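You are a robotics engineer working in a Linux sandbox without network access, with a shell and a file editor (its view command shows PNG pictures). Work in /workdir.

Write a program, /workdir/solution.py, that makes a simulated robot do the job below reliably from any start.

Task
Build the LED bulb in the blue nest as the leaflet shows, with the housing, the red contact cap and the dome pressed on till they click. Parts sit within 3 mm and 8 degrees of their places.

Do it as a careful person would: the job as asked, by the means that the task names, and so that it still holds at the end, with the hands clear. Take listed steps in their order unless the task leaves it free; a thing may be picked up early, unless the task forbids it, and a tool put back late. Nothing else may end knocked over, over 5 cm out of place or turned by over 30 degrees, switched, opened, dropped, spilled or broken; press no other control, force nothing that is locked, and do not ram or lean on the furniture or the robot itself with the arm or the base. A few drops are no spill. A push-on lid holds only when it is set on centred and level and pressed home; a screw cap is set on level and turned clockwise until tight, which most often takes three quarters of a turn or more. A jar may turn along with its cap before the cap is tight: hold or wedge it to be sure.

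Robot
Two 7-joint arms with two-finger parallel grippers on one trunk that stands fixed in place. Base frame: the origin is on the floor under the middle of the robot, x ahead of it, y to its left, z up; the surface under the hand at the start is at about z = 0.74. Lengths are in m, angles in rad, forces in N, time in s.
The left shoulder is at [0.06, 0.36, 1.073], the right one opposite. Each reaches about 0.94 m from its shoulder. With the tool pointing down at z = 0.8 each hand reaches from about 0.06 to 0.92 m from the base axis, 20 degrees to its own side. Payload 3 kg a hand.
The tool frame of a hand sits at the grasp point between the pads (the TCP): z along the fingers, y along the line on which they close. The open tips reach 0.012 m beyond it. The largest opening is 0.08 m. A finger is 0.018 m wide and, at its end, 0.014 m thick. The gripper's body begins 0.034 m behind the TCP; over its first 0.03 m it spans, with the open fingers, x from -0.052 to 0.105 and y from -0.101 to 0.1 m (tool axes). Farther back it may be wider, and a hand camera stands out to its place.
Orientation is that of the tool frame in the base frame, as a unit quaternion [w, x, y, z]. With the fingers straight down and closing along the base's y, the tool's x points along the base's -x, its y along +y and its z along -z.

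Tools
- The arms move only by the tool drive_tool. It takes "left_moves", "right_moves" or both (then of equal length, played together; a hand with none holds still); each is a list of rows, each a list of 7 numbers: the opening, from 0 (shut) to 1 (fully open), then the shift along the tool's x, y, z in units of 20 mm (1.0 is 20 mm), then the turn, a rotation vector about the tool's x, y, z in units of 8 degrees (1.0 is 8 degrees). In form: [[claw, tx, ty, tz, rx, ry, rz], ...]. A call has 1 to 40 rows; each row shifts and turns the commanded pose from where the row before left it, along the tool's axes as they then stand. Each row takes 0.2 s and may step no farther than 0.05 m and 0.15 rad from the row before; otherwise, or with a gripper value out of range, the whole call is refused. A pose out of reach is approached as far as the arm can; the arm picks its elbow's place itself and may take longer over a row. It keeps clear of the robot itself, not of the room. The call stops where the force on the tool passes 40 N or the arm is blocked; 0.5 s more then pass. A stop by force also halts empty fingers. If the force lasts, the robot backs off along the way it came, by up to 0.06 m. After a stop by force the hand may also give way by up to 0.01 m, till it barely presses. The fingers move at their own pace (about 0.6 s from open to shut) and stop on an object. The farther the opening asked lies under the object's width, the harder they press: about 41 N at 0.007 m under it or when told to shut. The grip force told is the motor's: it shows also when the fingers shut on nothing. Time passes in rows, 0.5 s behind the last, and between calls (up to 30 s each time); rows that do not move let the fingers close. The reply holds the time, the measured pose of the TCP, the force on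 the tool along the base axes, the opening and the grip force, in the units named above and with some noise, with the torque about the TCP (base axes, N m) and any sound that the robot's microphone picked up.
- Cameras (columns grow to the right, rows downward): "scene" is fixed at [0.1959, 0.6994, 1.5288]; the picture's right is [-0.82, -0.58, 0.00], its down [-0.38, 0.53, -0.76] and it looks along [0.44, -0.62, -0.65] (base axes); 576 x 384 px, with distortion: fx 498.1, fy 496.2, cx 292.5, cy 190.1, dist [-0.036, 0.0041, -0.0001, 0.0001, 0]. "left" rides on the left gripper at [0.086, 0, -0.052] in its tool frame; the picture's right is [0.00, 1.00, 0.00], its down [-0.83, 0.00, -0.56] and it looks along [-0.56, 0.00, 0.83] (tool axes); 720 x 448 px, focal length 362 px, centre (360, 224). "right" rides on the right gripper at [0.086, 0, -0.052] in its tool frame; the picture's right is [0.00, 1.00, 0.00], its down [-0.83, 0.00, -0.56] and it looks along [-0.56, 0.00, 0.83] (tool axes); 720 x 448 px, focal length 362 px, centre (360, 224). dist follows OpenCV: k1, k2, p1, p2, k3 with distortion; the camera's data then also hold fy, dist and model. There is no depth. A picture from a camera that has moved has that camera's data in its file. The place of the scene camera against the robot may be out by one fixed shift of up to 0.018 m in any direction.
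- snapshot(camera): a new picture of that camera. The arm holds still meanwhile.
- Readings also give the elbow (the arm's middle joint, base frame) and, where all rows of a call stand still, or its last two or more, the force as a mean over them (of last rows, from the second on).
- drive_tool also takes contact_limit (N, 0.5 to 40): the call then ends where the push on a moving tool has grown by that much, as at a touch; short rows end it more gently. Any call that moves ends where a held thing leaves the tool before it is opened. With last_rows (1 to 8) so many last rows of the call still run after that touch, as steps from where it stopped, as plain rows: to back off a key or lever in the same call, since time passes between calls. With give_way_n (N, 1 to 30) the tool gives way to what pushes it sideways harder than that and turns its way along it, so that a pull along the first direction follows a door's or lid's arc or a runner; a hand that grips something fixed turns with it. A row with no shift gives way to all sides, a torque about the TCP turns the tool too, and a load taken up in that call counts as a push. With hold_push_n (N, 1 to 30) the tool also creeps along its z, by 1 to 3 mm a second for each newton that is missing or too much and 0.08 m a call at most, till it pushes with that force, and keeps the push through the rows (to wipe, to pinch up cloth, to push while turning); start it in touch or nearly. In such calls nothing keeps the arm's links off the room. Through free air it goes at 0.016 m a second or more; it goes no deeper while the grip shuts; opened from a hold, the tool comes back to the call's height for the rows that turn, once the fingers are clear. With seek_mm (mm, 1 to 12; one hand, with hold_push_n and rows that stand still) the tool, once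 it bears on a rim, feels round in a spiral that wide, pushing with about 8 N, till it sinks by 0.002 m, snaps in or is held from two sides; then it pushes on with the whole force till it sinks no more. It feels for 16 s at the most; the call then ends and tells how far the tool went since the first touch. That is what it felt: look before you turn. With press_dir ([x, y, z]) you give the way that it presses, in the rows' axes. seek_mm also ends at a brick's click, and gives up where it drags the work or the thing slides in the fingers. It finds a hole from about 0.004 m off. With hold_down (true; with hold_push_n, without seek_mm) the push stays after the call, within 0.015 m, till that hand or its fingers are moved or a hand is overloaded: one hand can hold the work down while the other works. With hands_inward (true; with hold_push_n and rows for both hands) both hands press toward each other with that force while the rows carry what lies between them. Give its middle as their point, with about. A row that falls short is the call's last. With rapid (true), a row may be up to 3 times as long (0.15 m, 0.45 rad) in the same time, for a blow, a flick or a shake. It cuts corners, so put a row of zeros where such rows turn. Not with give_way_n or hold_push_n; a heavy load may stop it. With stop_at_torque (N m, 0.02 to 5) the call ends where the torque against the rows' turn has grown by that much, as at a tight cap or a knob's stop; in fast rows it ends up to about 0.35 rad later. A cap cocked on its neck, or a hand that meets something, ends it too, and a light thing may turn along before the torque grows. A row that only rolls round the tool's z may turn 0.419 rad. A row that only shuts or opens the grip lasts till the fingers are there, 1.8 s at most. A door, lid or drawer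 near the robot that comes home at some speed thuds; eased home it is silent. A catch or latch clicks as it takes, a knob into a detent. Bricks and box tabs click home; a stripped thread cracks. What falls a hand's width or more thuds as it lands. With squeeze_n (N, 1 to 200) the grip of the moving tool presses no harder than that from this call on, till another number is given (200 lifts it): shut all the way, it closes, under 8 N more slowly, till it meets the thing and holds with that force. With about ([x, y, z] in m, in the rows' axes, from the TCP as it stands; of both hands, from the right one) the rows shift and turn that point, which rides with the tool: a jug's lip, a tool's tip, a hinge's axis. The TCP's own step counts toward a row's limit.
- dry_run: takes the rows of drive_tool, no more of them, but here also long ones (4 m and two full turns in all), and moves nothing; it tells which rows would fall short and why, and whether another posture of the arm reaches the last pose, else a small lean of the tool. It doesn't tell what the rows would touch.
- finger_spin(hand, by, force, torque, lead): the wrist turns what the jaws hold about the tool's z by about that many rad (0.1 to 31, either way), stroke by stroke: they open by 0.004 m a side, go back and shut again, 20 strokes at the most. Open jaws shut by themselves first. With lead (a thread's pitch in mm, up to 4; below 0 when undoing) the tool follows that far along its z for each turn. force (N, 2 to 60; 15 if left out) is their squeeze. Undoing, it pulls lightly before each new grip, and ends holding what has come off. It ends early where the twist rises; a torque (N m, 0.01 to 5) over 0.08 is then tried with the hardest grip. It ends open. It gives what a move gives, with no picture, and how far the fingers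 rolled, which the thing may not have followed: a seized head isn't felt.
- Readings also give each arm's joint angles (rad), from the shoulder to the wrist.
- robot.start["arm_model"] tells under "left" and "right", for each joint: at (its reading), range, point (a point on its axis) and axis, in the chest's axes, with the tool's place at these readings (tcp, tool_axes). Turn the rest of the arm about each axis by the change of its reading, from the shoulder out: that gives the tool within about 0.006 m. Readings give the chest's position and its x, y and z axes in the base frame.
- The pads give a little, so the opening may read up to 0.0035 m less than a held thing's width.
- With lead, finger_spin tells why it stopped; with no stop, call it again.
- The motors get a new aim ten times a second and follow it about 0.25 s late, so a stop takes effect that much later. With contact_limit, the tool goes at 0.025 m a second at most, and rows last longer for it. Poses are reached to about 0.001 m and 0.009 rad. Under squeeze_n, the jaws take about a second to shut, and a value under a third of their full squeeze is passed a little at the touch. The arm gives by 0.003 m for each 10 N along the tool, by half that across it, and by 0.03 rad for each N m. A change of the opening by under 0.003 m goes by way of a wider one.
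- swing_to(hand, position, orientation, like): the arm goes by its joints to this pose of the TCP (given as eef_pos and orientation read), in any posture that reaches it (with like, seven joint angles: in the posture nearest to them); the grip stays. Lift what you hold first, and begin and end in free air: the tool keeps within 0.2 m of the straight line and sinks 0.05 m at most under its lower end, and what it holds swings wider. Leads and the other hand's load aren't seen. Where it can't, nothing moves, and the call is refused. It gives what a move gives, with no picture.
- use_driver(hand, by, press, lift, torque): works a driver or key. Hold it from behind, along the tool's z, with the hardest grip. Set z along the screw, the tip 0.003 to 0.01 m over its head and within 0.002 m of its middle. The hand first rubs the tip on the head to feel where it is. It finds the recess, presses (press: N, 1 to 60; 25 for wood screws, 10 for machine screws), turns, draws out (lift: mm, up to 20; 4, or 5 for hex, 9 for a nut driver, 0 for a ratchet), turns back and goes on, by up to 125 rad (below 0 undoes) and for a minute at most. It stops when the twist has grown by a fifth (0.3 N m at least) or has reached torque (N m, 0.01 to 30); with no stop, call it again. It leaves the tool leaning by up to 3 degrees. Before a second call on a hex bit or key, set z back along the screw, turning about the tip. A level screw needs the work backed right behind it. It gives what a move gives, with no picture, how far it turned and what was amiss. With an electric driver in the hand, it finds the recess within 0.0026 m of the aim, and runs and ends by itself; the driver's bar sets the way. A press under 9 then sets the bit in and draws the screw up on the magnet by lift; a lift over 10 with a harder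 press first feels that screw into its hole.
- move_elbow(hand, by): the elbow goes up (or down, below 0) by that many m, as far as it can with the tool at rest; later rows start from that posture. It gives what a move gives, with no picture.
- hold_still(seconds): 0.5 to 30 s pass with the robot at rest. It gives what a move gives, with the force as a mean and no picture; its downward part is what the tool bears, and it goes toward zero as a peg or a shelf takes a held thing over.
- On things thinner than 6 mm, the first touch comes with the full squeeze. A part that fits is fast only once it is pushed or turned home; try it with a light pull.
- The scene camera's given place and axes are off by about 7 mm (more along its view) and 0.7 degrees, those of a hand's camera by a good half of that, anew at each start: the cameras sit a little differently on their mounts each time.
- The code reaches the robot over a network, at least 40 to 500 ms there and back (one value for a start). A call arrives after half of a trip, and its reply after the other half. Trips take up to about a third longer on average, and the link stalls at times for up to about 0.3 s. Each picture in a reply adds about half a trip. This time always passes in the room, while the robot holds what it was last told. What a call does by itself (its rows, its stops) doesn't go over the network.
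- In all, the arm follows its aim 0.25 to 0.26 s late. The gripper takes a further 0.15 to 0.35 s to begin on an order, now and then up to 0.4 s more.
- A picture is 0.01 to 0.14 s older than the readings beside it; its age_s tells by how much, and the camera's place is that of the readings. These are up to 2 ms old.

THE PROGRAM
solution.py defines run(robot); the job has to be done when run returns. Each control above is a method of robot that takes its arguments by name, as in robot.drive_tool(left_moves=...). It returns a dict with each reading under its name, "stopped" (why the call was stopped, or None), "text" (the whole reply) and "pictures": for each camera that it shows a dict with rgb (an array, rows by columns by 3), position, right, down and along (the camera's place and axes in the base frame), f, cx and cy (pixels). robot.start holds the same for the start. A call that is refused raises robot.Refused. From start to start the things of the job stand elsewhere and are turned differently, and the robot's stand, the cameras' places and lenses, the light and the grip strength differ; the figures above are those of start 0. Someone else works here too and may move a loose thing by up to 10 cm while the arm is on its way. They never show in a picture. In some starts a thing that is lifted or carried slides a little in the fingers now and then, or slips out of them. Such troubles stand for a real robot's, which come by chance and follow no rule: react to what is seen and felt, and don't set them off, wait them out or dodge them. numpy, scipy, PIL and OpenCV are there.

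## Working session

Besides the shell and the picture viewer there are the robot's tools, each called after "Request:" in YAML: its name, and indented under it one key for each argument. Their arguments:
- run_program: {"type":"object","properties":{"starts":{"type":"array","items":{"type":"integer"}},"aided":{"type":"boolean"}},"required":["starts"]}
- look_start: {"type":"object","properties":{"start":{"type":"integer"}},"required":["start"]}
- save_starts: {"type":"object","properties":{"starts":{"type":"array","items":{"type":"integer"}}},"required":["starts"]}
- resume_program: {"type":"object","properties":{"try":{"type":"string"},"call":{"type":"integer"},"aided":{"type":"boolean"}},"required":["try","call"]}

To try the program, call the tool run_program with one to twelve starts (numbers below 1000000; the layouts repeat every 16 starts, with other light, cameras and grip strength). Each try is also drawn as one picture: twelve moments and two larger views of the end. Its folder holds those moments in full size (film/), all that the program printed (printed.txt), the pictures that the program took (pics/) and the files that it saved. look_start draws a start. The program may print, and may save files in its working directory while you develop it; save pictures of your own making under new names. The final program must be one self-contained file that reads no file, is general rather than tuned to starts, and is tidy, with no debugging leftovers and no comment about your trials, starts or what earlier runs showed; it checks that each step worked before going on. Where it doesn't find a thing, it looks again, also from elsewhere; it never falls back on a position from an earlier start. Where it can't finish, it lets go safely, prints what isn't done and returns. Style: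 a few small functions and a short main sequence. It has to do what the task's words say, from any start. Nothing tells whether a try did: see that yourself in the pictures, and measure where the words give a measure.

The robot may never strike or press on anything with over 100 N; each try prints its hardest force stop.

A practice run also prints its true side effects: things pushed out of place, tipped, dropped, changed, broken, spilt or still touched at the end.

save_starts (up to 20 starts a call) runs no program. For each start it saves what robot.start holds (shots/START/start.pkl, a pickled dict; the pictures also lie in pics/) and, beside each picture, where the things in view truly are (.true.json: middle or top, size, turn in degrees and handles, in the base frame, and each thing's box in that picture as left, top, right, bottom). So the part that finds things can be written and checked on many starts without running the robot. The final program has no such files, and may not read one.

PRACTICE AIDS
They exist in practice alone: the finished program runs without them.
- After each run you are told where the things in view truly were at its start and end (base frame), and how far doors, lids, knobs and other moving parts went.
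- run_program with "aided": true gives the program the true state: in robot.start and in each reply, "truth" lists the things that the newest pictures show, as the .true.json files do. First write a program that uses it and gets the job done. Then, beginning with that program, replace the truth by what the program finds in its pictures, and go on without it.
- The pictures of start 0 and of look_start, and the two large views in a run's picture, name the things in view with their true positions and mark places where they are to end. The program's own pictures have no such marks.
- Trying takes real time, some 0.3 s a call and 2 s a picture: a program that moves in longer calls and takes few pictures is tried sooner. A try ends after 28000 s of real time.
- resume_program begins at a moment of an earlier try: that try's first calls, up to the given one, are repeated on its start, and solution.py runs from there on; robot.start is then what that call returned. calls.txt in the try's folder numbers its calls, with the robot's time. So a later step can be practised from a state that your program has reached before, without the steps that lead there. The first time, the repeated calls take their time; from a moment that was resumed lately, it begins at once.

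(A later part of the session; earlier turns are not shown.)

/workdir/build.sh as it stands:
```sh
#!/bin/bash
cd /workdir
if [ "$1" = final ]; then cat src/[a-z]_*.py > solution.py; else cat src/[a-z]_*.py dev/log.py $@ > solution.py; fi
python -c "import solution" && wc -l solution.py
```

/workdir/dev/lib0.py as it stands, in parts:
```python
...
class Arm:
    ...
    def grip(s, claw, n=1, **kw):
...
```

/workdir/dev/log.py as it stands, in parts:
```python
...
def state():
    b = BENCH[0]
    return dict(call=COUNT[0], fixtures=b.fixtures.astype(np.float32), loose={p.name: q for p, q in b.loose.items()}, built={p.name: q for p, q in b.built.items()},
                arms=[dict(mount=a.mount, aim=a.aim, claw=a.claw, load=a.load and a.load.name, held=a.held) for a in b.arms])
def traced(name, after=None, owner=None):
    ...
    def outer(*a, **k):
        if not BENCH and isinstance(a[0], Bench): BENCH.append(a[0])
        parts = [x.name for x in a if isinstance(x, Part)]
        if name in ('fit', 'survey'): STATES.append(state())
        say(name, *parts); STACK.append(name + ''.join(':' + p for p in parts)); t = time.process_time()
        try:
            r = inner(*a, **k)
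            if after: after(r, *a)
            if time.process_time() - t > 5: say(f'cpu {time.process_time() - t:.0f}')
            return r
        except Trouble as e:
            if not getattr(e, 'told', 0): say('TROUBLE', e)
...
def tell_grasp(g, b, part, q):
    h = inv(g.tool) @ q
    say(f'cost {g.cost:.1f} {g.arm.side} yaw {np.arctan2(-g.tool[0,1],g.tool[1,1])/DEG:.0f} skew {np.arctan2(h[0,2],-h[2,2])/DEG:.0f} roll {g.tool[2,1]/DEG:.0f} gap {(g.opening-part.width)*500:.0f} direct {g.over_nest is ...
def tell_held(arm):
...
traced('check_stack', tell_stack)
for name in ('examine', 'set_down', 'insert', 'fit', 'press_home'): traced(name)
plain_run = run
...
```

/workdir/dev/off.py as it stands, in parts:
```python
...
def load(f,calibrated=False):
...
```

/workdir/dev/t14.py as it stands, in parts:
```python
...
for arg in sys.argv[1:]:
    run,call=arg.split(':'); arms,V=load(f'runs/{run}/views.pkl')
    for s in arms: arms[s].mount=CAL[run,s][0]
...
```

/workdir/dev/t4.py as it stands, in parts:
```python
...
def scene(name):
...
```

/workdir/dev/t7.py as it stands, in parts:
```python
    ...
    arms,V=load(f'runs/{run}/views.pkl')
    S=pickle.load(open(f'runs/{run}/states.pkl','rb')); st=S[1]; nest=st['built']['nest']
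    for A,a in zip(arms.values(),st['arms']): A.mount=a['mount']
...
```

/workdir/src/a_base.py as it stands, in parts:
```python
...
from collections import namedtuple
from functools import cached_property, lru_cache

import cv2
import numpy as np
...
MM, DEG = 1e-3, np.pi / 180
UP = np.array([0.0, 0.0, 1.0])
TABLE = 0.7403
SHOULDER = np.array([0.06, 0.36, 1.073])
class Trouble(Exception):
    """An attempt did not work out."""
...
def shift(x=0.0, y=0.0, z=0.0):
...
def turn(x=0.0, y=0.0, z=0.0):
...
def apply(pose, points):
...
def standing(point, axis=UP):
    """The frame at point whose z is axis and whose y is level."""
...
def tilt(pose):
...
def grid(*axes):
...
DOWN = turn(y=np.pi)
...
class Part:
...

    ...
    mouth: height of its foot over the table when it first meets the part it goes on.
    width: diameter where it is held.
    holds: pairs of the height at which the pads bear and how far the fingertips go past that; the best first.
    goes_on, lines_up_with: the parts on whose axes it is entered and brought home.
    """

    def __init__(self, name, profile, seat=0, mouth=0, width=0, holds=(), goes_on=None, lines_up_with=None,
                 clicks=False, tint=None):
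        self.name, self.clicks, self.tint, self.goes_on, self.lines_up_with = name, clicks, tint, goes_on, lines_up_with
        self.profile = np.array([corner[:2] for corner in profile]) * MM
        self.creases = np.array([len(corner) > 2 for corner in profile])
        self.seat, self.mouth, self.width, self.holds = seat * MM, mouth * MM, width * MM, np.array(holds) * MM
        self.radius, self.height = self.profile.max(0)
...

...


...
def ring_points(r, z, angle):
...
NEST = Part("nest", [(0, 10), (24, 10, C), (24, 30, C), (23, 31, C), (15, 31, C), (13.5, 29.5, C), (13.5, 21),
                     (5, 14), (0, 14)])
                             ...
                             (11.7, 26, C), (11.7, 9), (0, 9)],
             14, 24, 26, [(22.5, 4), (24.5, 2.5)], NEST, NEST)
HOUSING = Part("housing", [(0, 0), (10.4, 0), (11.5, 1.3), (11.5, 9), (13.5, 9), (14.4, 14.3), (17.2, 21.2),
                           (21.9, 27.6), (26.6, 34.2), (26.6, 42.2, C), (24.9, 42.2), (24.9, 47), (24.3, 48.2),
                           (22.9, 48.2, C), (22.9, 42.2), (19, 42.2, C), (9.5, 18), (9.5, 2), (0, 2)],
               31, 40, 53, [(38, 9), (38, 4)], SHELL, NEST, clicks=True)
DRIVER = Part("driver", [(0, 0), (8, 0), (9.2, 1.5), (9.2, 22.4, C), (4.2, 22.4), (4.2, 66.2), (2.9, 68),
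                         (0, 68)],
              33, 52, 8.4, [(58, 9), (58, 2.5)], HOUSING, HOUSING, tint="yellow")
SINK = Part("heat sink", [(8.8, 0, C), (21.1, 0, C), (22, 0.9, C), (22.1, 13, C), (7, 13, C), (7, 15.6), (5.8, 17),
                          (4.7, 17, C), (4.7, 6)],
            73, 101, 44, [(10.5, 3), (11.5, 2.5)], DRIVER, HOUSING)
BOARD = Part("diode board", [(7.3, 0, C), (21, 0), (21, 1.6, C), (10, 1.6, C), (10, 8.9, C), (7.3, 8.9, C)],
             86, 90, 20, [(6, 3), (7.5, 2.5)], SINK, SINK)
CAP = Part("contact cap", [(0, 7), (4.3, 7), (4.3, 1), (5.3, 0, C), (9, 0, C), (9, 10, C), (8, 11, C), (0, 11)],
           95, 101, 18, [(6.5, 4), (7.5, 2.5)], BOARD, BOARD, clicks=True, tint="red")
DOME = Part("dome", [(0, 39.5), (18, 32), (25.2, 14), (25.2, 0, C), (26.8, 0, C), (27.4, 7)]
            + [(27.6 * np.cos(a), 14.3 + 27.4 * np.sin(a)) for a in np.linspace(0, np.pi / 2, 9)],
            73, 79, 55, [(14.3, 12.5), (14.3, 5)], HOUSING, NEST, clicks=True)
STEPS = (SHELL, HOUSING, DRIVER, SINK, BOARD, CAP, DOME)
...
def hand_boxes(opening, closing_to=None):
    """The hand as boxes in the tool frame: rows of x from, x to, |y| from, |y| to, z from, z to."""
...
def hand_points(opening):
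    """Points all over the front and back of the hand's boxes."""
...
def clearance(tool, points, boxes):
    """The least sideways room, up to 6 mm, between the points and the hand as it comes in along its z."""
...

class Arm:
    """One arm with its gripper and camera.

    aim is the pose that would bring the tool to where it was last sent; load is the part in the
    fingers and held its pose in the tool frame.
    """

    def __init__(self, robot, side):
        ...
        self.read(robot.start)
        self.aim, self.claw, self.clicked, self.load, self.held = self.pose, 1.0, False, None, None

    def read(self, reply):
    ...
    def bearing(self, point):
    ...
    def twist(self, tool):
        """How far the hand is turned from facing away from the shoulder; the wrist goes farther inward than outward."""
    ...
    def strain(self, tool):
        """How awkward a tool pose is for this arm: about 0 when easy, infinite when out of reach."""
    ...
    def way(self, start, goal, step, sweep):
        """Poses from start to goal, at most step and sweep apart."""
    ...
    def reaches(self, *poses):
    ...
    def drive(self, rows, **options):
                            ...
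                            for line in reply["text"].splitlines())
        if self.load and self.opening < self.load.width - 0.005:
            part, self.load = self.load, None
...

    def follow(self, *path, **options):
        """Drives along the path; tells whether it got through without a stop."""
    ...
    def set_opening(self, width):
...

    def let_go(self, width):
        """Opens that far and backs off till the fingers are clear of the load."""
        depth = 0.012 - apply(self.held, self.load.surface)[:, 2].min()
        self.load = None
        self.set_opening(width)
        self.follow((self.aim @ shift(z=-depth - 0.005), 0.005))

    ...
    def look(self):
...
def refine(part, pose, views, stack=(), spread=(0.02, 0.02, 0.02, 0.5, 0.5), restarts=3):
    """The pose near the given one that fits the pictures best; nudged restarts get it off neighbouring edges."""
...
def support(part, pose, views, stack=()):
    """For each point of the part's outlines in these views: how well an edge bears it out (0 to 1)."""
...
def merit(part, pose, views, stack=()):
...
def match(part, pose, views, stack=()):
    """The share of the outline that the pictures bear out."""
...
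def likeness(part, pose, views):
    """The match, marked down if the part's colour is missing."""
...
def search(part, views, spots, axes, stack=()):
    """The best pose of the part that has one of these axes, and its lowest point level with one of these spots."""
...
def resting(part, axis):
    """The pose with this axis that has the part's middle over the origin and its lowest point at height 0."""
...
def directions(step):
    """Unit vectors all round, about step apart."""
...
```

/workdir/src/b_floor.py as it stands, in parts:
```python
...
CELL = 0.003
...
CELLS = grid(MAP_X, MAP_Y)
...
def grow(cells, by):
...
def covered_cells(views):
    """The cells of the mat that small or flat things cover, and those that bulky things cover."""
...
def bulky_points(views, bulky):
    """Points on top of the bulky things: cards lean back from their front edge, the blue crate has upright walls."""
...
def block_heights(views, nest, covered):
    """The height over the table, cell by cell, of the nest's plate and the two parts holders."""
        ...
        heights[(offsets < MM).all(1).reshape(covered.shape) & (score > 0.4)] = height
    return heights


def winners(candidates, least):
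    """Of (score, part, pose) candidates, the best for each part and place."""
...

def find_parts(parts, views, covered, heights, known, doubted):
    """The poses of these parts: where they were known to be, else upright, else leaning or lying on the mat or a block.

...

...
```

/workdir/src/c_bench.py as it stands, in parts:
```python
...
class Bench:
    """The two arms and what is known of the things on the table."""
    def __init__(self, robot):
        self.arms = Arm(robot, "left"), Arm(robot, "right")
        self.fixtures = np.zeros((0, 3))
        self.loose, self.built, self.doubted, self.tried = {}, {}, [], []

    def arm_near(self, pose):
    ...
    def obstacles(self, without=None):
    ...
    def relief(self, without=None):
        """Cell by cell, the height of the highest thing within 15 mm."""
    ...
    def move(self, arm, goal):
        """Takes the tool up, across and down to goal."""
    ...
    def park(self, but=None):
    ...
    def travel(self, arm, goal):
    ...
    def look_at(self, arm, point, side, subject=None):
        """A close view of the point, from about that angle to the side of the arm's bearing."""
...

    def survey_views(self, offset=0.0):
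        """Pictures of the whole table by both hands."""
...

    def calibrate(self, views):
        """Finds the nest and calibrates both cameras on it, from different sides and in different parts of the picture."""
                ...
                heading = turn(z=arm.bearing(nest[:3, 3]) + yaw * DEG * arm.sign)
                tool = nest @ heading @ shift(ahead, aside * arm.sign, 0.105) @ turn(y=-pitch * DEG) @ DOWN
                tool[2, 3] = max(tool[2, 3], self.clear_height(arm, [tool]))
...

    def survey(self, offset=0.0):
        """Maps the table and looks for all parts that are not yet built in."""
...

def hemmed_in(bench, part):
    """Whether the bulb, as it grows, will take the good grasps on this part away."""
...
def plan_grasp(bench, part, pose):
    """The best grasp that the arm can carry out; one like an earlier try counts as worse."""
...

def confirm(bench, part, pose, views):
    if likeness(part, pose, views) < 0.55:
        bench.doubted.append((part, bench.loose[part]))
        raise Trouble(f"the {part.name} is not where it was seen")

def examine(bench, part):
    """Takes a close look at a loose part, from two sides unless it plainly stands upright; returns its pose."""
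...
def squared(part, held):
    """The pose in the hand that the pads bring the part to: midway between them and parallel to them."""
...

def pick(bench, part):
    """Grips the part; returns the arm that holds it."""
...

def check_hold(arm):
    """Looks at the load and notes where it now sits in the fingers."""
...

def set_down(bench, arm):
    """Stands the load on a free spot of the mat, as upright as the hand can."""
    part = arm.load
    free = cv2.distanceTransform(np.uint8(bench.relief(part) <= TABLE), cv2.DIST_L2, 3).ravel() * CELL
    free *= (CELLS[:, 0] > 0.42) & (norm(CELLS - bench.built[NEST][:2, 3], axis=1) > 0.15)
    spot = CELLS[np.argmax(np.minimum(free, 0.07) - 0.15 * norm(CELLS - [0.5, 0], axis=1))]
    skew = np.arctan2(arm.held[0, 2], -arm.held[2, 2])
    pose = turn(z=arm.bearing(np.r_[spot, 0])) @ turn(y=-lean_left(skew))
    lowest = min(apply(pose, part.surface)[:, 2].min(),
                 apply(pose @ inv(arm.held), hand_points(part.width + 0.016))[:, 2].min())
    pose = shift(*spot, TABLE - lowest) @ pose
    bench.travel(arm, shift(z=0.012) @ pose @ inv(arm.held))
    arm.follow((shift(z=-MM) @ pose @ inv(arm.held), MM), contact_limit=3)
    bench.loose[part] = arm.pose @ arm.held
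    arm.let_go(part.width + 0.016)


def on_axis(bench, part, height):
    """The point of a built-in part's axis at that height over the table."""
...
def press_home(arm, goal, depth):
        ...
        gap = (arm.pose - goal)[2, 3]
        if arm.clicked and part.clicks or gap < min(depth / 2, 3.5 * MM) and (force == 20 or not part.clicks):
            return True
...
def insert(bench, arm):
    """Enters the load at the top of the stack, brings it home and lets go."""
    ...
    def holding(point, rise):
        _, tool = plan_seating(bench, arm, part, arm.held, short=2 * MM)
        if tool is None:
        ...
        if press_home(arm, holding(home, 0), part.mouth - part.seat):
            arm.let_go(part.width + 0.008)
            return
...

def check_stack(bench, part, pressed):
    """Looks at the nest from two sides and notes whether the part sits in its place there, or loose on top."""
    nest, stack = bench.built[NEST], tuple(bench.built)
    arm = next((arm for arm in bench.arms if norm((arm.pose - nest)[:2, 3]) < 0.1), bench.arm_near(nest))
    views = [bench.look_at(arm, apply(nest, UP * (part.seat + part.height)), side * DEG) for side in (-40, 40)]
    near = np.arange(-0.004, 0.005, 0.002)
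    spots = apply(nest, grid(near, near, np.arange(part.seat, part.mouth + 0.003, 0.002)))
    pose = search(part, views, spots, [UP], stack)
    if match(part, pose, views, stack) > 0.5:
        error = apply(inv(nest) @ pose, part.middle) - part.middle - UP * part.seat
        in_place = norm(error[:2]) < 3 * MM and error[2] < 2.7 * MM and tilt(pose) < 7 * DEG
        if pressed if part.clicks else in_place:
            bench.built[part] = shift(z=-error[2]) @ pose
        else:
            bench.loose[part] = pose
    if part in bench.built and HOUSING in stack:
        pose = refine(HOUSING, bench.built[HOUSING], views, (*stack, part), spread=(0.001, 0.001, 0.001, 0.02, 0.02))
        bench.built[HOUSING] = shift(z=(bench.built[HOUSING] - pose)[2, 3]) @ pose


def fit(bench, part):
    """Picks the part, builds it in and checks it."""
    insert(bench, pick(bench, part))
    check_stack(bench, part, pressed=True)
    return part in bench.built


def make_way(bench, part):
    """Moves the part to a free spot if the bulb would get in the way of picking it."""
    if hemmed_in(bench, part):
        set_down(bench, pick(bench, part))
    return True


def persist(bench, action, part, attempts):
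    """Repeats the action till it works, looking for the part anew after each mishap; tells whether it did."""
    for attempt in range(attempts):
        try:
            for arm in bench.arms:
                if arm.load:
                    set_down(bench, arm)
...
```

```bash
cd /workdir; cat > dev/t15.py <<'E'
from off import *
def total(poses, views): return sum(merit(p,q,views,tuple(poses)) for p,q in poses.items())
for run in sys.argv[1:]:
    arms,V=load(f'runs/{run}/views.pkl',True)
    C=[v for v in V if 'check_stack' in v.tag]
    nest=[s for s in pickle.load(open(f'runs/{run}/states.pkl','rb')) if 'nest' in s['built']][0]['built']['nest']
    built={NEST:nest}
    for a,b in list(zip(C[::2],C[1::2]))[:4 if run=='016_start12' else 7]:
        name=a.tag.split('check_stack:')[-1]; k=[p.name for p in STEPS].index(name); out=[]
        for j in (k,k+1):
            if j>6: continue
            part=STEPS[j]; stack=(NEST,*STEPS[:j]); views=[a,b]
            near = np.arange(-0.004, 0.005, 0.002)
            spots = apply(nest, grid(near, near, np.arange(part.seat, part.mouth + 0.003, 0.002)))
            pose = search(part, views, spots, [UP], stack)
            error = apply(inv(nest) @ pose, part.middle) - part.middle - UP * part.seat
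            n=len(support(part,pose,views,stack))
            out.append(f'{part.name[-6:]:6} m {match(part,pose,views,stack):.2f} gain {(total({**built,part:pose},views)-total(built,views))/n:5.2f} ez {error[2]*1e3:4.1f}')
            if j==k: built[part]=shift(z=-error[2])@pose
        print(run[-7:],a.log['call'],*out,sep=' | ',flush=True)
E
(python dev/t15.py 016_start10 014_start0 014_start3 > tmp/o1 &  python dev/t15.py 016_start12 014_start4 014_start5 > tmp/o2; wait); cat tmp/o1 tmp/o2 | sort -t'|' -k3,3 | cut -d'|' -f3,4
```

```text
  board m 0.79 gain  0.36 ez  0.5 | ct cap m 0.41 gain -0.31 ez -1.6
  board m 0.85 gain  0.40 ez  0.5 | ct cap m 0.45 gain -0.28 ez -1.8
  board m 0.88 gain  0.43 ez  1.0 | ct cap m 0.42 gain -0.11 ez -1.6
  board m 0.89 gain  0.46 ez  0.9 | ct cap m 0.50 gain -0.12 ez -1.3
  board m 0.89 gain  0.47 ez  0.8 | ct cap m 0.39 gain -0.27 ez -1.5
  shell m 0.73 gain  0.42 ez  0.3 | ousing m 0.07 gain -0.53 ez -1.8
  shell m 0.92 gain  0.60 ez -0.1 | ousing m 0.06 gain -0.73 ez 19.0
  shell m 0.93 gain  0.60 ez  0.3 | ousing m 0.06 gain -0.66 ez 10.5
  shell m 0.93 gain  0.61 ez  0.8 | ousing m 0.07 gain -0.51 ez 14.6
  shell m 0.95 gain  0.57 ez  0.4 | ousing m 0.06 gain -0.63 ez 15.7
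  shell m 0.96 gain  0.66 ez -0.6 | ousing m 0.06 gain -0.64 ez  8.7
 ct cap m 0.86 gain  0.82 ez  0.8 | dome   m 0.30 gain -0.97 ez  1.1
 ct cap m 0.88 gain  0.80 ez  1.3 | dome   m 0.29 gain -0.94 ez -3.7
 ct cap m 0.90 gain  0.84 ez  0.8 | dome   m 0.35 gain -1.26 ez -6.0
 ct cap m 0.91 gain  0.84 ez  1.1 | dome   m 0.33 gain -0.94 ez  1.8
 ct cap m 0.94 gain  0.83 ez  1.1 | dome   m 0.35 gain -1.06 ez -6.5
 dome   m 0.68 gain  1.64 ez  0.6
 dome   m 0.72 gain  1.73 ez  1.4
 dome   m 0.75 gain  1.76 ez  0.3
 dome   m 0.79 gain  1.90 ez  0.9
 dome   m 0.82 gain  1.75 ez  0.6
 driver m 0.62 gain  0.19 ez  0.8 | t sink m 0.54 gain -0.27 ez -1.1
 driver m 0.66 gain  0.24 ez  1.2 | t sink m 0.60 gain -0.17 ez -3.1
 driver m 0.67 gain  0.24 ez -0.1 | t sink m 0.60 gain -0.31 ez -4.5
 driver m 0.69 gain  0.26 ez  1.0 | t sink m 0.58 gain -0.21 ez -3.2
 driver m 0.70 gain  0.28 ez  0.5 | t sink m 0.62 gain -0.39 ez -3.9
 driver m 0.74 gain  0.32 ez  1.1 | t sink m 0.63 gain -0.25 ez -3.1
 ousing m 0.82 gain  0.62 ez  0.2 | driver m 0.34 gain -0.14 ez -3.5
 ousing m 0.83 gain  0.65 ez  0.3 | driver m 0.25 gain -0.24 ez -3.8
 ousing m 0.84 gain  0.64 ez -0.1 | driver m 0.32 gain -0.16 ez -4.2
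 ousing m 0.85 gain  0.68 ez  0.6 | driver m 0.28 gain -0.21 ez -4.2
 ousing m 0.86 gain  0.67 ez  0.3 | driver m 0.26 gain -0.23 ez -4.7
 ousing m 0.88 gain  0.71 ez  0.2 | driver m 0.29 gain -0.19 ez -4.0
 t sink m 0.62 gain -0.30 ez -4.2 |  board m 0.47 gain  0.05 ez -4.7
 t sink m 0.74 gain  0.74 ez  0.4 |  board m 0.41 gain -0.06 ez  0.8
 t sink m 0.82 gain  0.87 ez  0.4 |  board m 0.41 gain -0.11 ez  0.2
 t sink m 0.85 gain  0.90 ez  0.8 |  board m 0.43 gain -0.06 ez  0.5
 t sink m 0.86 gain  0.91 ez  0.8 |  board m 0.41 gain -0.08 ez  0.3
 t sink m 0.93 gain  1.00 ez  0.3 |  board m 0.41 gain -0.12 ez  0.3
```

```bash
cd /workdir; ls runs; for r in runs/01[3-6]*; do [ -f $r/log.txt ] && grep -h "held \[\|slipped" $r/log.txt | python -c "
import sys,re,numpy as np
prev=None;out=[]
for l in sys.stdin:
    if 'slipped' in l: out.append('SLIP '+l.split()[0]+' '+(prev[0] if prev else '')); continue
    m=re.search(r'held \[(.*?)\] axis \[(.*?)\] (.*?) at',l); h=np.array(m[1].split(),float); a=np.array(m[2].split(),float); n=m[3]; age=l.split()[-1]
    if prev and prev[0]==n and age=='0' and (np.abs(h-prev[1]).max()>1.5 or abs(a-prev[2]).max()>3): out.append(f'{n} {np.round(h-prev[1],1)} {np.round(a-prev[2],1)}')
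    prev=(n,h,a)
print('$r'[5:],*out,sep=' | ')
"; done
```

```text
002_start1
003_start1
004_start2
005_start2
007_start2
008_start0
008_start1
008_start3
008_start4
009_start0
009_start1
009_start10
009_start12
009_start14
009_start15
009_start3
009_start4
009_start5
009_start7
009_start8
009_start9
010_start1
011_start0
011_start10
011_start12
011_start14
011_start15
011_start17
011_start3
011_start5
011_start8
011_start9
012_start19
012_start20
012_start21
012_start24
012_start26
012_start7
013_start2
014_start0
014_start1
014_start10
014_start12
014_start14
014_start3
014_start4
014_start5
015_start12
016_start10
016_start12
013_start2
014_start0
014_start1 | SLIP 146 heat sink
014_start10
014_start12 | screw shell [-3.   0.1  1.4] [0.5 0.1]
014_start14 | housing [-0.3 -0.2  3.9] [0.1 0. ] | driver [ 1.8 -0.1 -2.2] [-1.5  0. ]
014_start3
014_start4 | dome [-2.8 -0.1  0.6] [1.4 0. ]
014_start5
015_start12
016_start10
016_start12 | SLIP 177 heat sink
```

```bash
cd /workdir; cp -r src src_016; python - <<'E'
def sub(s,a,b):
    assert s.count(a)==1,(s.count(a),a); return s.replace(a,b)
p='src/a_base.py'; s=open(p).read()
s=sub(s,'''    width: diameter where it is held.
    holds: pairs of the height at which the pads bear and how far the fingertips go past that; the best first.
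''','''    holds: the height at which the pads bear, how far the fingertips go past it and the width there; the best first.
''')
s=sub(s,'''    def __init__(self, name, profile, seat=0, mouth=0, width=0, holds=(), goes_on=None, lines_up_with=None,
                 clicks=False, tint=None):
        self.name, self.clicks, self.tint, self.goes_on, self.lines_up_with = name, clicks, tint, goes_on, lines_up_with
''','''    def __init__(self, name, profile, seat=0, mouth=0, holds=(), goes_on=None, lines_up_with=None,
                 clicks=False, tint=None):
        self.name, self.clicks, self.tint = name, clicks, tint
        self.goes_on, self.lines_up_with = goes_on, lines_up_with
''')
s=sub(s,"self.seat, self.mouth, self.width, self.holds = seat * MM, mouth * MM, width * MM, np.array(holds) * MM","self.seat, self.mouth, self.holds = seat * MM, mouth * MM, np.array(holds) * MM")
s=sub(s,"14, 24, 26, [(22.5, 4), (24.5, 2.5)]","14, 24, [(22.5, 4, 26), (24.5, 2.5, 26), (14, 5, 26)]")
s=sub(s,"31, 40, 53, [(38, 9), (38, 4)]","31, 40, [(38, 9, 53), (38, 4, 53)]")
s=sub(s,"33, 52, 8.4, [(58, 9), (58, 2.5)]","33, 52, [(58, 9, 8.4), (58, 2.5, 8.4), (14, 4, 18.4)]")
s=sub(s,"73, 101, 44, [(10.5, 3), (11.5, 2.5)]","73, 101, [(8, 4, 44), (10.5, 3, 44), (11.5, 2.5, 44)]")
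s=sub(s,"86, 90, 20, [(6, 3), (7.5, 2.5)]","86, 90, [(6, 3, 20), (7.5, 2.5, 20), (0.8, 6, 42)]")
s=sub(s,"95, 101, 18, [(6.5, 4), (7.5, 2.5)]","95, 101, [(6.5, 4, 18), (8, 2.5, 18), (2.5, 2, 18)]")
s=sub(s,"73, 79, 55, [(14.3, 12.5), (14.3, 5)]","73, 79, [(14.3, 12.5, 55), (14.3, 5, 55)]")
s=sub(s,'''    aim is the pose that would bring the tool to where it was last sent; load is the part in the
    fingers and held its pose in the tool frame.
''','''    aim is the pose that would bring the tool to where it was last sent; load is the part in the
    fingers, held its pose in the tool frame and width its width between the pads.
''')
s=sub(s,"self.aim, self.claw, self.clicked, self.load, self.held = self.pose, 1.0, False, None, None","self.aim, self.claw, self.clicked = self.pose, 1.0, False\n        self.load = self.held = self.width = None")
s=sub(s,"self.opening < self.load.width - 0.005","self.opening < self.width - 0.005")
s=sub(s,'''    def let_go(self, width):
        """Opens that far and backs off till the fingers are clear of the load."""
        depth = 0.012 - apply(self.held, self.load.surface)[:, 2].min()
        self.load = None
        self.set_opening(width)
''','''    def let_go(self, gap):
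        """Opens by that much a side and backs off till the fingers are clear of the load."""
        depth, self.load = sunk(self.load, self.held), None
        self.set_opening(self.width + 2 * gap)
''')
s=sub(s,'''class Arm:
''','''def sunk(part, held):
    """How far the fingertips are past the near end of a part that has this pose in the tool frame."""
    return 0.012 - apply(held, part.surface)[:, 2].min()


class Arm:
''')
open(p,'w').write(s)

p='src/b_floor.py'; s=open(p).read()
s=s[:s.index('def find_parts')]+'''def likely_places(covered, heights, nest):
    """Pairs of axes and spots at which to look for a part: first standing, then lying, at last on top of the nest."""
    free = grow(covered, CELL).ravel() & (norm(abs(CELLS) - SHOULDER[:2], axis=1) < 0.92)
    free &= norm(CELLS - nest[:2, 3], axis=1) > NEST.radius
    mat, blocks = (np.c_[CELLS, TABLE + heights][free & where] for where in (heights == 0, heights > 0))
    near = np.arange(-0.021, 0.022, CELL)
    return (([UP, -UP], mat), ([UP], np.vstack([blocks, blocks + 0.005 * UP])),
            (directions(18 * DEG), mat), (directions(22.5 * DEG), blocks),
            (directions(22.5 * DEG), apply(nest, grid(near, near, np.arange(0.02, 0.105, 0.004)))))


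def find_parts(parts, views, places, known, doubted):
    """The poses of these parts: where they were known to be, or else at one of the places.

    doubted lists pairs of a part and a pose at which a close look did not find it.
    """
    def rated(part, pose):
        doubts = sum(other is part and norm((pose - wrong)[:2, 3]) < 0.02 for other, wrong in doubted)
        return likeness(part, pose, views) - 0.08 * doubts, part, pose

    candidates = [rated(part, refine(part, pose, views, restarts=0)) for part, pose in known.items()]
    for axes, spots in places:
        for part in parts:
            sure = winners(candidates, 0.7)
            for other, pose in sure.items():
                spots = spots[norm((spots - apply(pose, other.middle))[:, :2], axis=1) > other.radius + CELL]
            if part not in sure and len(spots):
                candidates.append(rated(part, search(part, views, spots, axes)))
    return winners(candidates, 0.55)
'''
s=sub(s,'''    return heights


def winners''','''    return heights.ravel()


def winners''')
open(p,'w').write(s)

p='src/c_bench.py'; s=open(p).read()
s=sub(s,'''        self.arms = Arm(robot, "left"), Arm(robot, "right")
        self.fixtures = np.zeros((0, 3))
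''','''        self.robot, self.arms = robot, (Arm(robot, "left"), Arm(robot, "right"))
        self.fixtures, self.offsets = np.zeros((0, 3)), cycle((0, 0.03, -0.02))
''')
s=sub(s,"def survey_views(self, offset=0.0)","def survey_views(self, offset)")
s=sub(s,"def calibrate(self, views):","def calibrate(self, views, offset):")
s=sub(s,"shift(ahead, aside * arm.sign, 0.105)","shift(ahead, aside * arm.sign, 0.105 + abs(offset))")
s=s[:s.index('    def survey(self')]+'''    def survey(self):
        """Maps the table and looks for all parts that are not yet built in; each time from slightly different places."""
        offset = next(self.offsets)
        views = self.survey_views(offset)
        if NEST not in self.built:
            self.calibrate(views, offset)
        nest, (covered, bulky) = self.built[NEST], covered_cells(views)
        heights = block_heights(views, nest, covered)
        self.fixtures = np.vstack([bulky_points(views, bulky), np.c_[CELLS, TABLE + heights][heights > 0]])
        parts = [part for part in STEPS if part not in self.built]
        self.loose = find_parts(parts, views, likely_places(covered, heights, nest), self.loose, self.doubted)


# ---------------------------------------------------------------------------------------- grasps

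Hold = namedtuple("Hold", "cost skew held width")
Grasp = namedtuple("Grasp", "cost arm tool width gap over_nest")
SHORT = 3 * MM


def holds(part):
    """Ways to hold the part across its axis; skew is the hand's lean from the axis, held the part's pose in the hand."""
    for rank, (height, depth, width) in enumerate(part.holds):
        for skew in np.r_[-90:91:10, 150:211:10] * DEG:
            tool = shift(z=height) @ turn(y=skew) @ DOWN @ shift(z=depth - 0.012)
            if clearance(tool, part.surface, hand_boxes(width + 2 * MM)) > 0:
                yield Hold(2 * rank + abs(skew - np.pi * (skew > 2)) / (5 * DEG), skew, inv(tool), width)


def room(tool, points, width, gap):
    """The sideways room for fingers that open from that width by that gap a side; -1 if the hand meets the table."""
    if apply(tool, hand_points(width + 2 * gap))[:, 2].min() < TABLE + 0.8 * MM:
        return -1
    return clearance(tool, points[norm(points - tool[:3, 3], axis=1) < 0.2], hand_boxes(width + 2 * gap, width))


def plan_seating(bench, arm, part, held, width, slack=0.0):
    """The easiest pose of the tool for seating the part, if there is one; a part without a click may sink the last bit."""
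    home, points = bench.built[NEST] @ shift(z=part.seat + slack + (0 if part.clicks else SHORT)), bench.obstacles(part)
    tools = [home @ turn(z=arm.bearing(home[:3, 3]) + yaw * DEG) @ inv(held) for yaw in range(-120, 121, 30)]
    return next((tool for tool in sorted(tools, key=arm.strain)
                 if tool[2, 2] < -0.4 and arm.strain(tool) < np.inf and room(tool, points, width, 0.004) > 2 * MM), None)


def lean_left(skew):
    """How far from upright a part must be set down when the hand leans from its axis by skew."""
    return skew - np.clip(skew, -20 * DEG, 45 * DEG)


def grasps(bench, part, pose, points):
    """The grasps that keep clear of the points.

    over_nest is None where the part has to be set down or handed over, and gripped anew, before it can go in.
    """
    frame, found = standing(pose[:3, 3], pose[:3, 2]), []
    for hold, arm in product(holds(part), bench.arms):
        tools = [frame @ turn(z=spin * DEG) @ inv(hold.held) for spin in range(0, 360, 15)]
        rooms = [(room(tool, points, hold.width, gap), gap, tool) for tool in tools
                 if tool[2, 2] < -0.6 and arm.strain(tool) < 20 for gap in (0.008, 0.003)]
        rooms = [entry for entry in rooms if entry[0] > 1.5 * MM]
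        over_nest = plan_seating(bench, arm, part, hold.held, hold.width) if rooms else None
        if over_nest is not None:
            cost = hold.cost + arm.strain(over_nest)
        elif hold.skew < 2:
            cost = 50 + hold.cost / 10 + abs(lean_left(hold.skew)) / (5 * DEG)
        else:
            cost = 55 + hold.cost
        found += [Grasp(cost + arm.strain(tool) + (0.014 - space - gap) / MM + 5 * abs(tool[2, 1]),
                        arm, tool, hold.width, gap, over_nest) for space, gap, tool in rooms]
    return found


'''+s[s.index('def hemmed_in'):]
s=sub(s,'''def confirm(bench, part, pose, views):
    if likeness(part, pose, views) < 0.55:
        bench.doubted.append((part, bench.loose[part]))
''','''def confirm(bench, part, pose, views):
    if likeness(part, pose, views) < 0.55:
        bench.doubted.append((part, bench.loose.pop(part)))
''')
s=s[:s.index('def pick(')]+'''def grip(arm, part, pose, tool, width, gap):
    """Feels its way in to the tool pose and shuts the fingers on the part."""
    arm.follow((tool @ shift(z=-0.006), 0.004), contact_limit=4)
    arm.follow((tool, 0.002), contact_limit=4)
    if norm((arm.pose - tool)[:3, 3]) > 2.5 * MM:
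        arm.follow((arm.aim @ shift(z=-sunk(part, inv(tool) @ pose)), 0.005))
        raise Trouble(f"the fingers do not get round the {part.name}")
    arm.set_opening(0)
    arm.load, arm.held, arm.width = part, squared(part, inv(arm.pose) @ pose), width
    if not -0.004 < arm.opening - width < 0.002:
        arm.let_go(gap)
        raise Trouble(f"the {part.name} is not properly between the fingers")


def pick(bench, part):
    """Takes the part, by way of the other hand if it lies upside down; returns the arm that holds it."""
    pose = examine(bench, part)
    _, arm, tool, width, gap, _ = plan_grasp(bench, part, pose)
    arm.claw = (width + 2 * gap) / 0.08
    bench.travel(arm, tool @ shift(z=-max(0.03, sunk(part, inv(tool) @ pose) + 0.012)))
    views = [arm.look()]
    seen = refine(part, pose, views, spread=(0.02, 0.02, 0.02, 0.003, 0.003))
    confirm(bench, part, seen, views)
    correction = shift(*apply(seen - pose, part.middle)[:2])
    del bench.loose[part]
    grip(arm, part, correction @ pose, correction @ tool, width, gap)
    return hand_over(bench, arm) if arm.held[2, 2] > 0.7 else arm


def hand_over(bench, giver):
    """Passes a load that is held by its foot to the other hand, which faces the first; returns that hand."""
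    part, (taker,) = giver.load, set(bench.arms) - {giver}
    meeting = standing((0.5, 0, 1.0), (0, -giver.sign, 0))
    bench.travel(giver, min((meeting @ turn(z=spin * DEG) @ inv(giver.held) for spin in (45, 135, 225, 315)),
                            key=giver.strain))
    check_hold(giver)
    pose, fingers = giver.pose @ giver.held, apply(giver.pose, hand_points(giver.width))
    ways = [(hold, pose @ turn(z=spin * DEG) @ inv(hold.held)) for hold in holds(part) for spin in (90, -90)]
    hold, tool = min(ways, key=lambda way: way[0].cost + taker.strain(way[1])
                     + 100 * (room(way[1], fingers, way[0].width, 0.008) < MM))
    taker.claw = (hold.width + 0.016) / 0.08
    bench.move(taker, tool @ shift(z=-sunk(part, hold.held) - 0.03))
    grip(taker, part, pose, tool, hold.width, 0.008)
    giver.let_go(0.006)
    return taker


'''+s[s.index('def check_hold'):]
s=sub(s,"hand_points(part.width + 0.016)","hand_points(arm.width + 0.016)")
s=sub(s,"arm.let_go(part.width + 0.016)","arm.let_go(0.008)")
s=sub(s,"gap < min(depth / 2, 3.5 * MM)","gap < min(depth / 2, SHORT + 1.5 * MM)")
s=sub(s,"_, tool = plan_seating(bench, arm, part, arm.held, short=2 * MM)","tool = plan_seating(bench, arm, part, arm.held, arm.width, slack=1.5 * MM)")
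s=sub(s,"arm.let_go(part.width + 0.008)","arm.let_go(0.004)")
s=s[:s.index('def check_stack')]+'''def check_stack(bench, part, pressed):
    """Looks at the nest from two sides and notes whether the part sits in its place there, or loose on top."""
    def borne_out(poses):
        return sum(merit(other, pose, views, tuple(poses)) for other, pose in poses.items())

    nest, stack = bench.built[NEST], tuple(bench.built)
    arm = next((arm for arm in bench.arms if norm((arm.pose - nest)[:2, 3]) < 0.1), bench.arm_near(nest))
    views = [bench.look_at(arm, apply(nest, UP * (part.seat + part.height)), side * DEG) for side in (-40, 40)]
    near = np.arange(-0.004, 0.005, 0.002)
    spots = apply(nest, grid(near, near, np.arange(part.seat, part.mouth + 0.003, 0.002)))
    pose = search(part, views, spots, [UP], stack)
    if match(part, pose, views, stack) > 0.5 and borne_out({**bench.built, part: pose}) > borne_out(bench.built):
        error = apply(inv(nest) @ pose, part.middle) - part.middle - UP * part.seat
        in_place = norm(error[:2]) < 3 * MM and error[2] < 2.7 * MM and tilt(pose) < 7 * DEG
        if pressed if part.clicks else in_place:
            bench.built[part] = shift(z=-error[2]) @ pose
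        else:
            bench.loose[part] = pose
    if part in bench.built and HOUSING in stack:
        pose = refine(HOUSING, bench.built[HOUSING], views, (*stack, part), spread=(0.001, 0.001, 0.001, 0.02, 0.02))
        bench.built[HOUSING] = shift(z=(bench.built[HOUSING] - pose)[2, 3]) @ pose


# -------------------------------------------------------------------------------------- the job

def empty_hands(bench):
    for arm in bench.arms:
        if arm.load:
            set_down(bench, arm)


def find(bench, part):
    """Looks over the table for the part, unless its place is known."""
    if part not in bench.loose:
        bench.survey()
    if part not in bench.loose:
        raise Trouble(f"the {part.name} is not in sight")


def make_way(bench, part):
    """Moves the part to a free spot if the bulb would get in the way of picking it."""
    find(bench, part)
    if hemmed_in(bench, part):
        set_down(bench, pick(bench, part))


def build_in(bench, part):
    """Picks the part, seats it and checks it; a part that has got away is first looked for in the nest."""
    if part not in bench.loose:
        check_stack(bench, part, pressed=False)
    if part not in bench.built:
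        find(bench, part)
        insert(bench, pick(bench, part))
        check_stack(bench, part, pressed=True)
    if part not in bench.built:
        raise Trouble(f"the {part.name} does not sit in its place")


def persist(bench, action, *parts, attempts):
    """Repeats the action, beginning with empty hands, till it works; tells whether it did."""
    for _ in range(attempts):
        try:
            empty_hands(bench)
            action(bench, *parts)
            return True
        except (Trouble, bench.robot.Refused) as trouble:
            print(f"Setback: {trouble}.")
    return False


def run(robot):
    bench = Bench(robot)
    if persist(bench, Bench.survey, attempts=4):
        for part in STEPS:
            persist(bench, make_way, part, attempts=2)
        for part in STEPS:
            if not persist(bench, build_in, part, attempts=10):
                break
    persist(bench, Bench.park, attempts=3)
    missing = [part.name for part in STEPS if part not in bench.built]
    print(f"Not done: {', '.join(missing)} not built in." if missing else "The bulb is built.")
'''
open(p,'w').write(s)
p='src/a_base.py'; s=open(p).read()
s=sub(s,"from functools import cached_property, lru_cache\n","from functools import cached_property, lru_cache\nfrom itertools import cycle, product\n")
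open(p,'w').write(s)
p='dev/log.py'; s=open(p).read()
s=sub(s,"if name in ('fit', 'survey')","if name in ('build_in', 'survey')")
s=sub(s,"'insert', 'fit', 'press_home')","'insert', 'build_in', 'press_home', 'hand_over')")
s=sub(s,"gap {(g.opening-part.width)*500:.0f}","gap {g.gap*1e3:.0f} tips {apply(inv(h),[0,0,.012])[2]*1e3:.1f}")
s=sub(s,"load=a.load and a.load.name, held=a.held) for","load=a.load and a.load.name, held=a.held, width=a.width) for")
open(p,'w').write(s)
E
./build.sh; cat dev/e1.py dev/t6.py dev/t4.py; ls tmp/scene_*
```

```text
1260 solution.py
def dev_run(robot):
    np.set_printoptions(precision=2, suppress=True)
    b=Bench(robot); L,R=b.arms
    def J(a,t=''):
        r=robot.hold_still(seconds=0.5); say('J',t,np.array(r[a.side+'_joint angles']),np.array(r[a.side+'_elbow']))
    b.park(); J(L,'park')
    for k in range(7):
        try:
            o=0.03*(k%3)
            for x,y in SURVEY:
                b.travel(L,viewing((x-o,y+o,1.10),0,-20*DEG,0))
                if k==0: J(L)
            b.park()
        except Trouble as e: say(e)
        J(L,'loop %d'%k)
    for a in (L,R):
        q=Rotation.from_matrix(a.parking[:3,:3]).as_quat()
        r=robot.swing_to(hand=a.side,position=a.parking[:3,3].tolist(),orientation=[q[3],*q[:3]],like=[0,-.3,0,2.4,0,.8,.5*a.sign]); a.read(r); a.aim=a.pose; say(r['text'][:150]); J(a,'swing')
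    R.set_opening(0)
    for x,y in ((.45,-.3),(.7,-.45)):
        b.travel(R,shift(x,y,.76)@DOWN); R.follow((shift(x,y,.748)@DOWN,.0004),contact_limit=2)
        r=robot.hold_still(seconds=1); say('touch',np.array(r['right_eef_pos'])*1e3,r['right_force'])
        R.follow((shift(x,y,.749)@DOWN,.0004)); r=robot.hold_still(seconds=1); say('press',np.array(r['right_eef_pos'])*1e3,r['right_force'])
        R.follow((shift(x,y,.80)@DOWN,.004))
from t4 import *
for name in sys.argv[1:]:
    b=scene(name); print(name, b.built[NEST][:2,3])
    for p in STEPS:
        q=b.loose[p]
        if tilt(q)<6*DEG: q=b.loose[p]=shift(*apply(q,p.middle)[:2],TABLE+min((0,.01,.015),key=lambda l:abs(TABLE+l-q[2,3])))
    for p in STEPS:
        t=time.time(); q=b.loose[p]; hm=hemmed_in(b,p)
        try:
            g=plan_grasp(b,p,q); h=inv(g.tool)@q
            s=f'cost {g.cost:.1f} {g.arm.side} twist {g.arm.twist(g.tool)/DEG:.0f} skew {np.arctan2(h[0,2],-h[2,2])/DEG:.0f} gap {(g.opening-p.width)*500:.0f} direct {g.over_nest is not None} {time.time()-t:.1f}s'
            if g.cost<4 and not hm: continue
        except Trouble as e: s=str(e)
        print('  ',p.name,q[:2,3],round(tilt(q)/DEG),hm,s)
from off import *
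class R:
    start=pickle.load(open('shots/1/start.pkl','rb'))
    def dry_run(s,**k): return {'text':'every row is in reach'}
def scene(name):
    b=Bench(R()); fx,loose,nest=pickle.load(open(f'tmp/scene_{name}.pkl','rb'))
    P={p.name:p for p in STEPS}; b.fixtures=fx; b.loose={P[k]:v for k,v in loose.items()}; b.built[NEST]=nest
    return b
def stretch(arm,tool):
    x, y, z = apply(inv(tool), arm.shoulder); return np.hypot(np.hypot(x, y) - 0.088, z + 0.207)
if __name__=='__main__':
    b=scene('011_start12'); A=b.arms[0]
    for x,y in ((.7,.36),(.7,.25),(.7,.12),(.67,.15)): print(x,y,stretch(A,viewing((x,y,1.10),0,-20*DEG,0)))
    q=b.loose[SINK]; print(q[:3,3],tilt(q)/DEG, b.built[NEST][:3,3], b.loose[CAP][:3,3])
    f=b.fixtures; near=f[(abs(f[:,1]+.023)<.12)&(f[:,0]>.8)&(f[:,2]>.752)]
    for y in np.arange(-.14,.1,.03):
        s=near[abs(near[:,1]-y)<.006]
        if len(s): print(round(y,2),s[np.argsort(s[:,0])][0]*1000)
    q=shift(*q[:2,3],TABLE)
    for c,skew,held in holds(SINK):
        for arm in b.arms:
            r=[]
            for spin in range(0,360,15):
                tool=q@turn(z=spin*DEG)@inv(held)
                if stretch(arm,tool)<.719: r.append((spin,round(stretch(arm,tool),3),round(room(SINK,tool,b.obstacles(SINK),SINK.width+.006)*1e3,1)))
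            print(round(c,1),round(skew/DEG),arm.side,r)
    print(min(stretch(b.arms[1],q@turn(z=s*DEG)@inv(h)) for c,k,h in holds(SINK) if abs(k)<.01 for s in range(0,360,15)))
tmp/scene_010_start1.pkl
tmp/scene_011_start0.pkl
tmp/scene_011_start12.pkl
tmp/scene_011_start14.pkl
tmp/scene_011_start15.pkl
tmp/scene_011_start17.pkl
tmp/scene_011_start9.pkl
tmp/scene_012_start19.pkl
tmp/scene_012_start20.pkl
```

```bash
cd /workdir; python - <<'E'
def sub(s,a,b):
    assert s.count(a)==1,(s.count(a),a); return s.replace(a,b)
p='src/c_bench.py'; s=open(p).read()
a=s.index('def lean_left'); b=s.index('def grasps(')
s=s[:a]+'''def plan_standing(part, held, width):
    """The most upright pose, at height 0, in which the hand can put the part down; one held by its foot stays inverted."""
    skew = np.arctan2(held[0, 2], -held[2, 2])
    for lean in np.linspace(np.clip(skew, -1.1, 1.1) * (abs(skew) < 2), 0, 13):
        pose = turn(y=lean - skew)
        foot, hand = (apply(pose, points)[:, 2].min()
                      for points in (part.surface, apply(inv(held), hand_points(width + 0.016))))
        if hand > foot - 4 * MM:
            break
    return shift(z=-min(foot, hand)) @ pose


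'''+s[b:]
s=sub(s,"abs(lean_left(hold.skew)) / (5 * DEG)","tilt(plan_standing(part, hold.held, hold.width)) / (5 * DEG)")
a=s.index('def set_down'); b=s.index('def on_axis')
s=s[:a]+'''def set_down(bench, arm):
    """Stands the load on a free spot of the mat, as upright as the hand can."""
    part, points = arm.load, bench.obstacles(arm.load)
    free = cv2.distanceTransform(np.uint8(bench.relief(part) <= TABLE), cv2.DIST_L2, 3).ravel() * CELL
    free *= (CELLS[:, 0] > 0.42) & (norm(CELLS - bench.built[NEST][:2, 3], axis=1) > 0.15)
    spot = shift(*CELLS[np.argmax(np.minimum(free, 0.07) - 0.15 * norm(CELLS - [0.5, 0], axis=1))], TABLE + MM)
    tools = [spot @ turn(z=yaw * DEG) @ plan_standing(part, arm.held, arm.width) @ inv(arm.held)
             for yaw in range(0, 360, 30)]
    tools.sort(key=lambda tool: (room(tool, points, arm.width, 0.008) < 2 * MM, arm.strain(tool)))
    bench.park(but=arm)
    tool = next((tool for tool in tools if arm.reaches(shift(z=0.08) @ tool, tool)), tools[0])
    bench.move(arm, shift(z=0.012) @ tool)
    arm.follow((shift(z=-2 * MM) @ tool, MM), contact_limit=3)
    bench.loose[part] = arm.pose @ arm.held
    arm.let_go(0.008)


'''+s[b:]
s=sub(s,"bench.doubted.append((part, bench.loose.pop(part)))","bench.doubted.append((part, bench.loose[part]))")
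s=sub(s,'''    del bench.loose[part]
    grip(arm, part, correction @ pose, correction @ tool, width, gap)
''','''    grip(arm, part, correction @ pose, correction @ tool, width, gap)
    del bench.loose[part]
''')
s=sub(s,'''def persist(bench, action, *parts, attempts):
    """Repeats the action, beginning with empty hands, till it works; tells whether it did."""''','''def persist(bench, action, *parts, attempts):
    """Repeats the action till it works, with empty hands and a new look for its part; tells whether it did."""''')
s=sub(s,'''            print(f"Setback: {trouble}.")
''','''            print(f"Setback: {trouble}.")
            bench.loose = {part: pose for part, pose in bench.loose.items() if part not in parts}
''')
open(p,'w').write(s)
E
cat > dev/t16.py <<'E'
from t4 import *
from scipy.spatial import ConvexHull
def stable(p):
    r=np.vstack([p.profile,p.profile*[-1,1]]); h=r[ConvexHull(r).vertices]; out=set()
    for a,b in zip(h,np.roll(h,-1,0)):
        if norm(b-a)>.006:
            d=b-a; n=np.array([d[1],-d[0]])/norm(d); out.add(round(np.arccos(-n[1])/DEG))
    return sorted(out)
b=scene('011_start0')
for p in STEPS:
    for t in stable(p):
      for az in (0,90,200):
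        q=shift(.5,.02,TABLE)@resting(p,ring_points(np.sin(t*DEG),np.cos(t*DEG),az*DEG)); b.loose[p]=q; b.tried=[]
        t0=time.time()
        try:
            g=plan_grasp(b,p,q); h=inv(g.tool)@q
            s=f'cost {g.cost:.1f} {g.arm.side} tw {g.arm.twist(g.tool)/DEG:.0f} skew {np.arctan2(h[0,2],-h[2,2])/DEG:.0f} w {g.width*1e3:.0f} tips {apply(inv(h),[0,0,.012])[2]*1e3:.1f} '+('direct' if g.over_nest is not None else f'stand {tilt(plan_standing(p,h,g.width))/DEG:.0f}')
        except Trouble as e: s=str(e)
        if az==90 or 'no way' in s: print(p.name,t,az,s,f'{time.time()-t0:.1f}s')
        if t in (0,180) and az==90: break
    del b.loose[p]; b.built[p]=b.built[NEST]@shift(z=p.seat)
E
./build.sh; python dev/t16.py
```

```text
1268 solution.pyTraceback (most recent call last):
  File "/workdir/dev/t16.py", line 16, in <module>
    g=plan_grasp(b,p,q); h=inv(g.tool)@q
  File "src", line 911, in plan_grasp
  File "src", line 765, in park
  File "src", line 759, in move
  File "src", line 301, in follow
  File "src", line 287, in drive
AttributeError: 'R' object has no attribute 'drive_tool'
```

```bash
cd /workdir; sed -i "s/^b=scene('011_start0')/b=scene('011_start0'); b.park=lambda but:0/" dev/t16.py; python dev/t16.py
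```

```text
screw shell 0 90 cost 0.0 left tw -7 skew -0 w 26 tips 18.5 direct 4.7s
screw shell 44 90 cost 6.3 right tw 48 skew -10 w 26 tips 18.6 direct 1.7s
screw shell 90 90 cost 56.4 right tw 48 skew -50 w 26 tips 22.9 stand 17 0.5s
screw shell 180 90 cost 59.0 left tw -7 skew 180 w 26 tips 19.0 stand 180 1.3s
housing 0 90 cost 0.0 left tw -7 skew -0 w 53 tips 29.0 direct 2.6s
housing 65 90 cost 8.4 right tw 48 skew -20 w 53 tips 29.5 direct 0.6s
housing 90 90 cost 12.4 right tw 48 skew -40 w 53 tips 31.1 direct 0.5s
housing 180 0 there is no way to grip the housing 0.2s
housing 180 90 there is no way to grip the housing 0.2s
driver 0 90 cost 0.0 left tw -7 skew -0 w 8 tips 49.0 direct 3.6s
driver 90 90 cost 16.6 right tw 47 skew -50 w 8 tips 56.4 direct 0.4s
driver 97 90 cost 56.5 right tw 50 skew -50 w 18 tips 11.4 stand 21 0.3s
heat sink 0 90 cost 0.0 left tw -7 skew -0 w 44 tips 4.0 direct 3.8s
heat sink 90 90 cost 53.0 left tw -53 skew 60 w 44 tips 6.0 stand 60 1.0s
heat sink 166 90 cost 55.7 left tw -37 skew -180 w 44 tips 12.0 stand 180 0.7s
heat sink 180 90 cost 55.0 left tw -7 skew 180 w 44 tips 12.0 stand 180 2.3s
diode board 0 90 cost 0.0 left tw -7 skew -0 w 20 tips 3.0 direct 1.3s
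diode board 146 90 cost 59.8 left tw -52 skew 180 w 42 tips 6.8 stand 180 0.3s
diode board 180 90 cost 59.0 left tw -7 skew 180 w 42 tips 6.8 stand 180 0.4s
contact cap 0 90 cost 0.0 left tw -7 skew -0 w 18 tips 2.5 direct 2.0s
contact cap 90 90 cost 55.7 left tw -53 skew 70 w 18 tips 5.1 stand 70 0.7s
contact cap 180 90 cost 59.0 left tw -7 skew 180 w 18 tips 4.5 stand 180 1.3s
dome 0 90 cost 0.0 left tw -7 skew -0 w 55 tips 1.8 direct 1.6s
dome 85 90 cost 14.0 right tw 49 skew -40 w 55 tips 10.5 direct 0.6s
dome 88 90 cost 14.0 right tw 49 skew -40 w 55 tips 10.5 direct 0.6s
```

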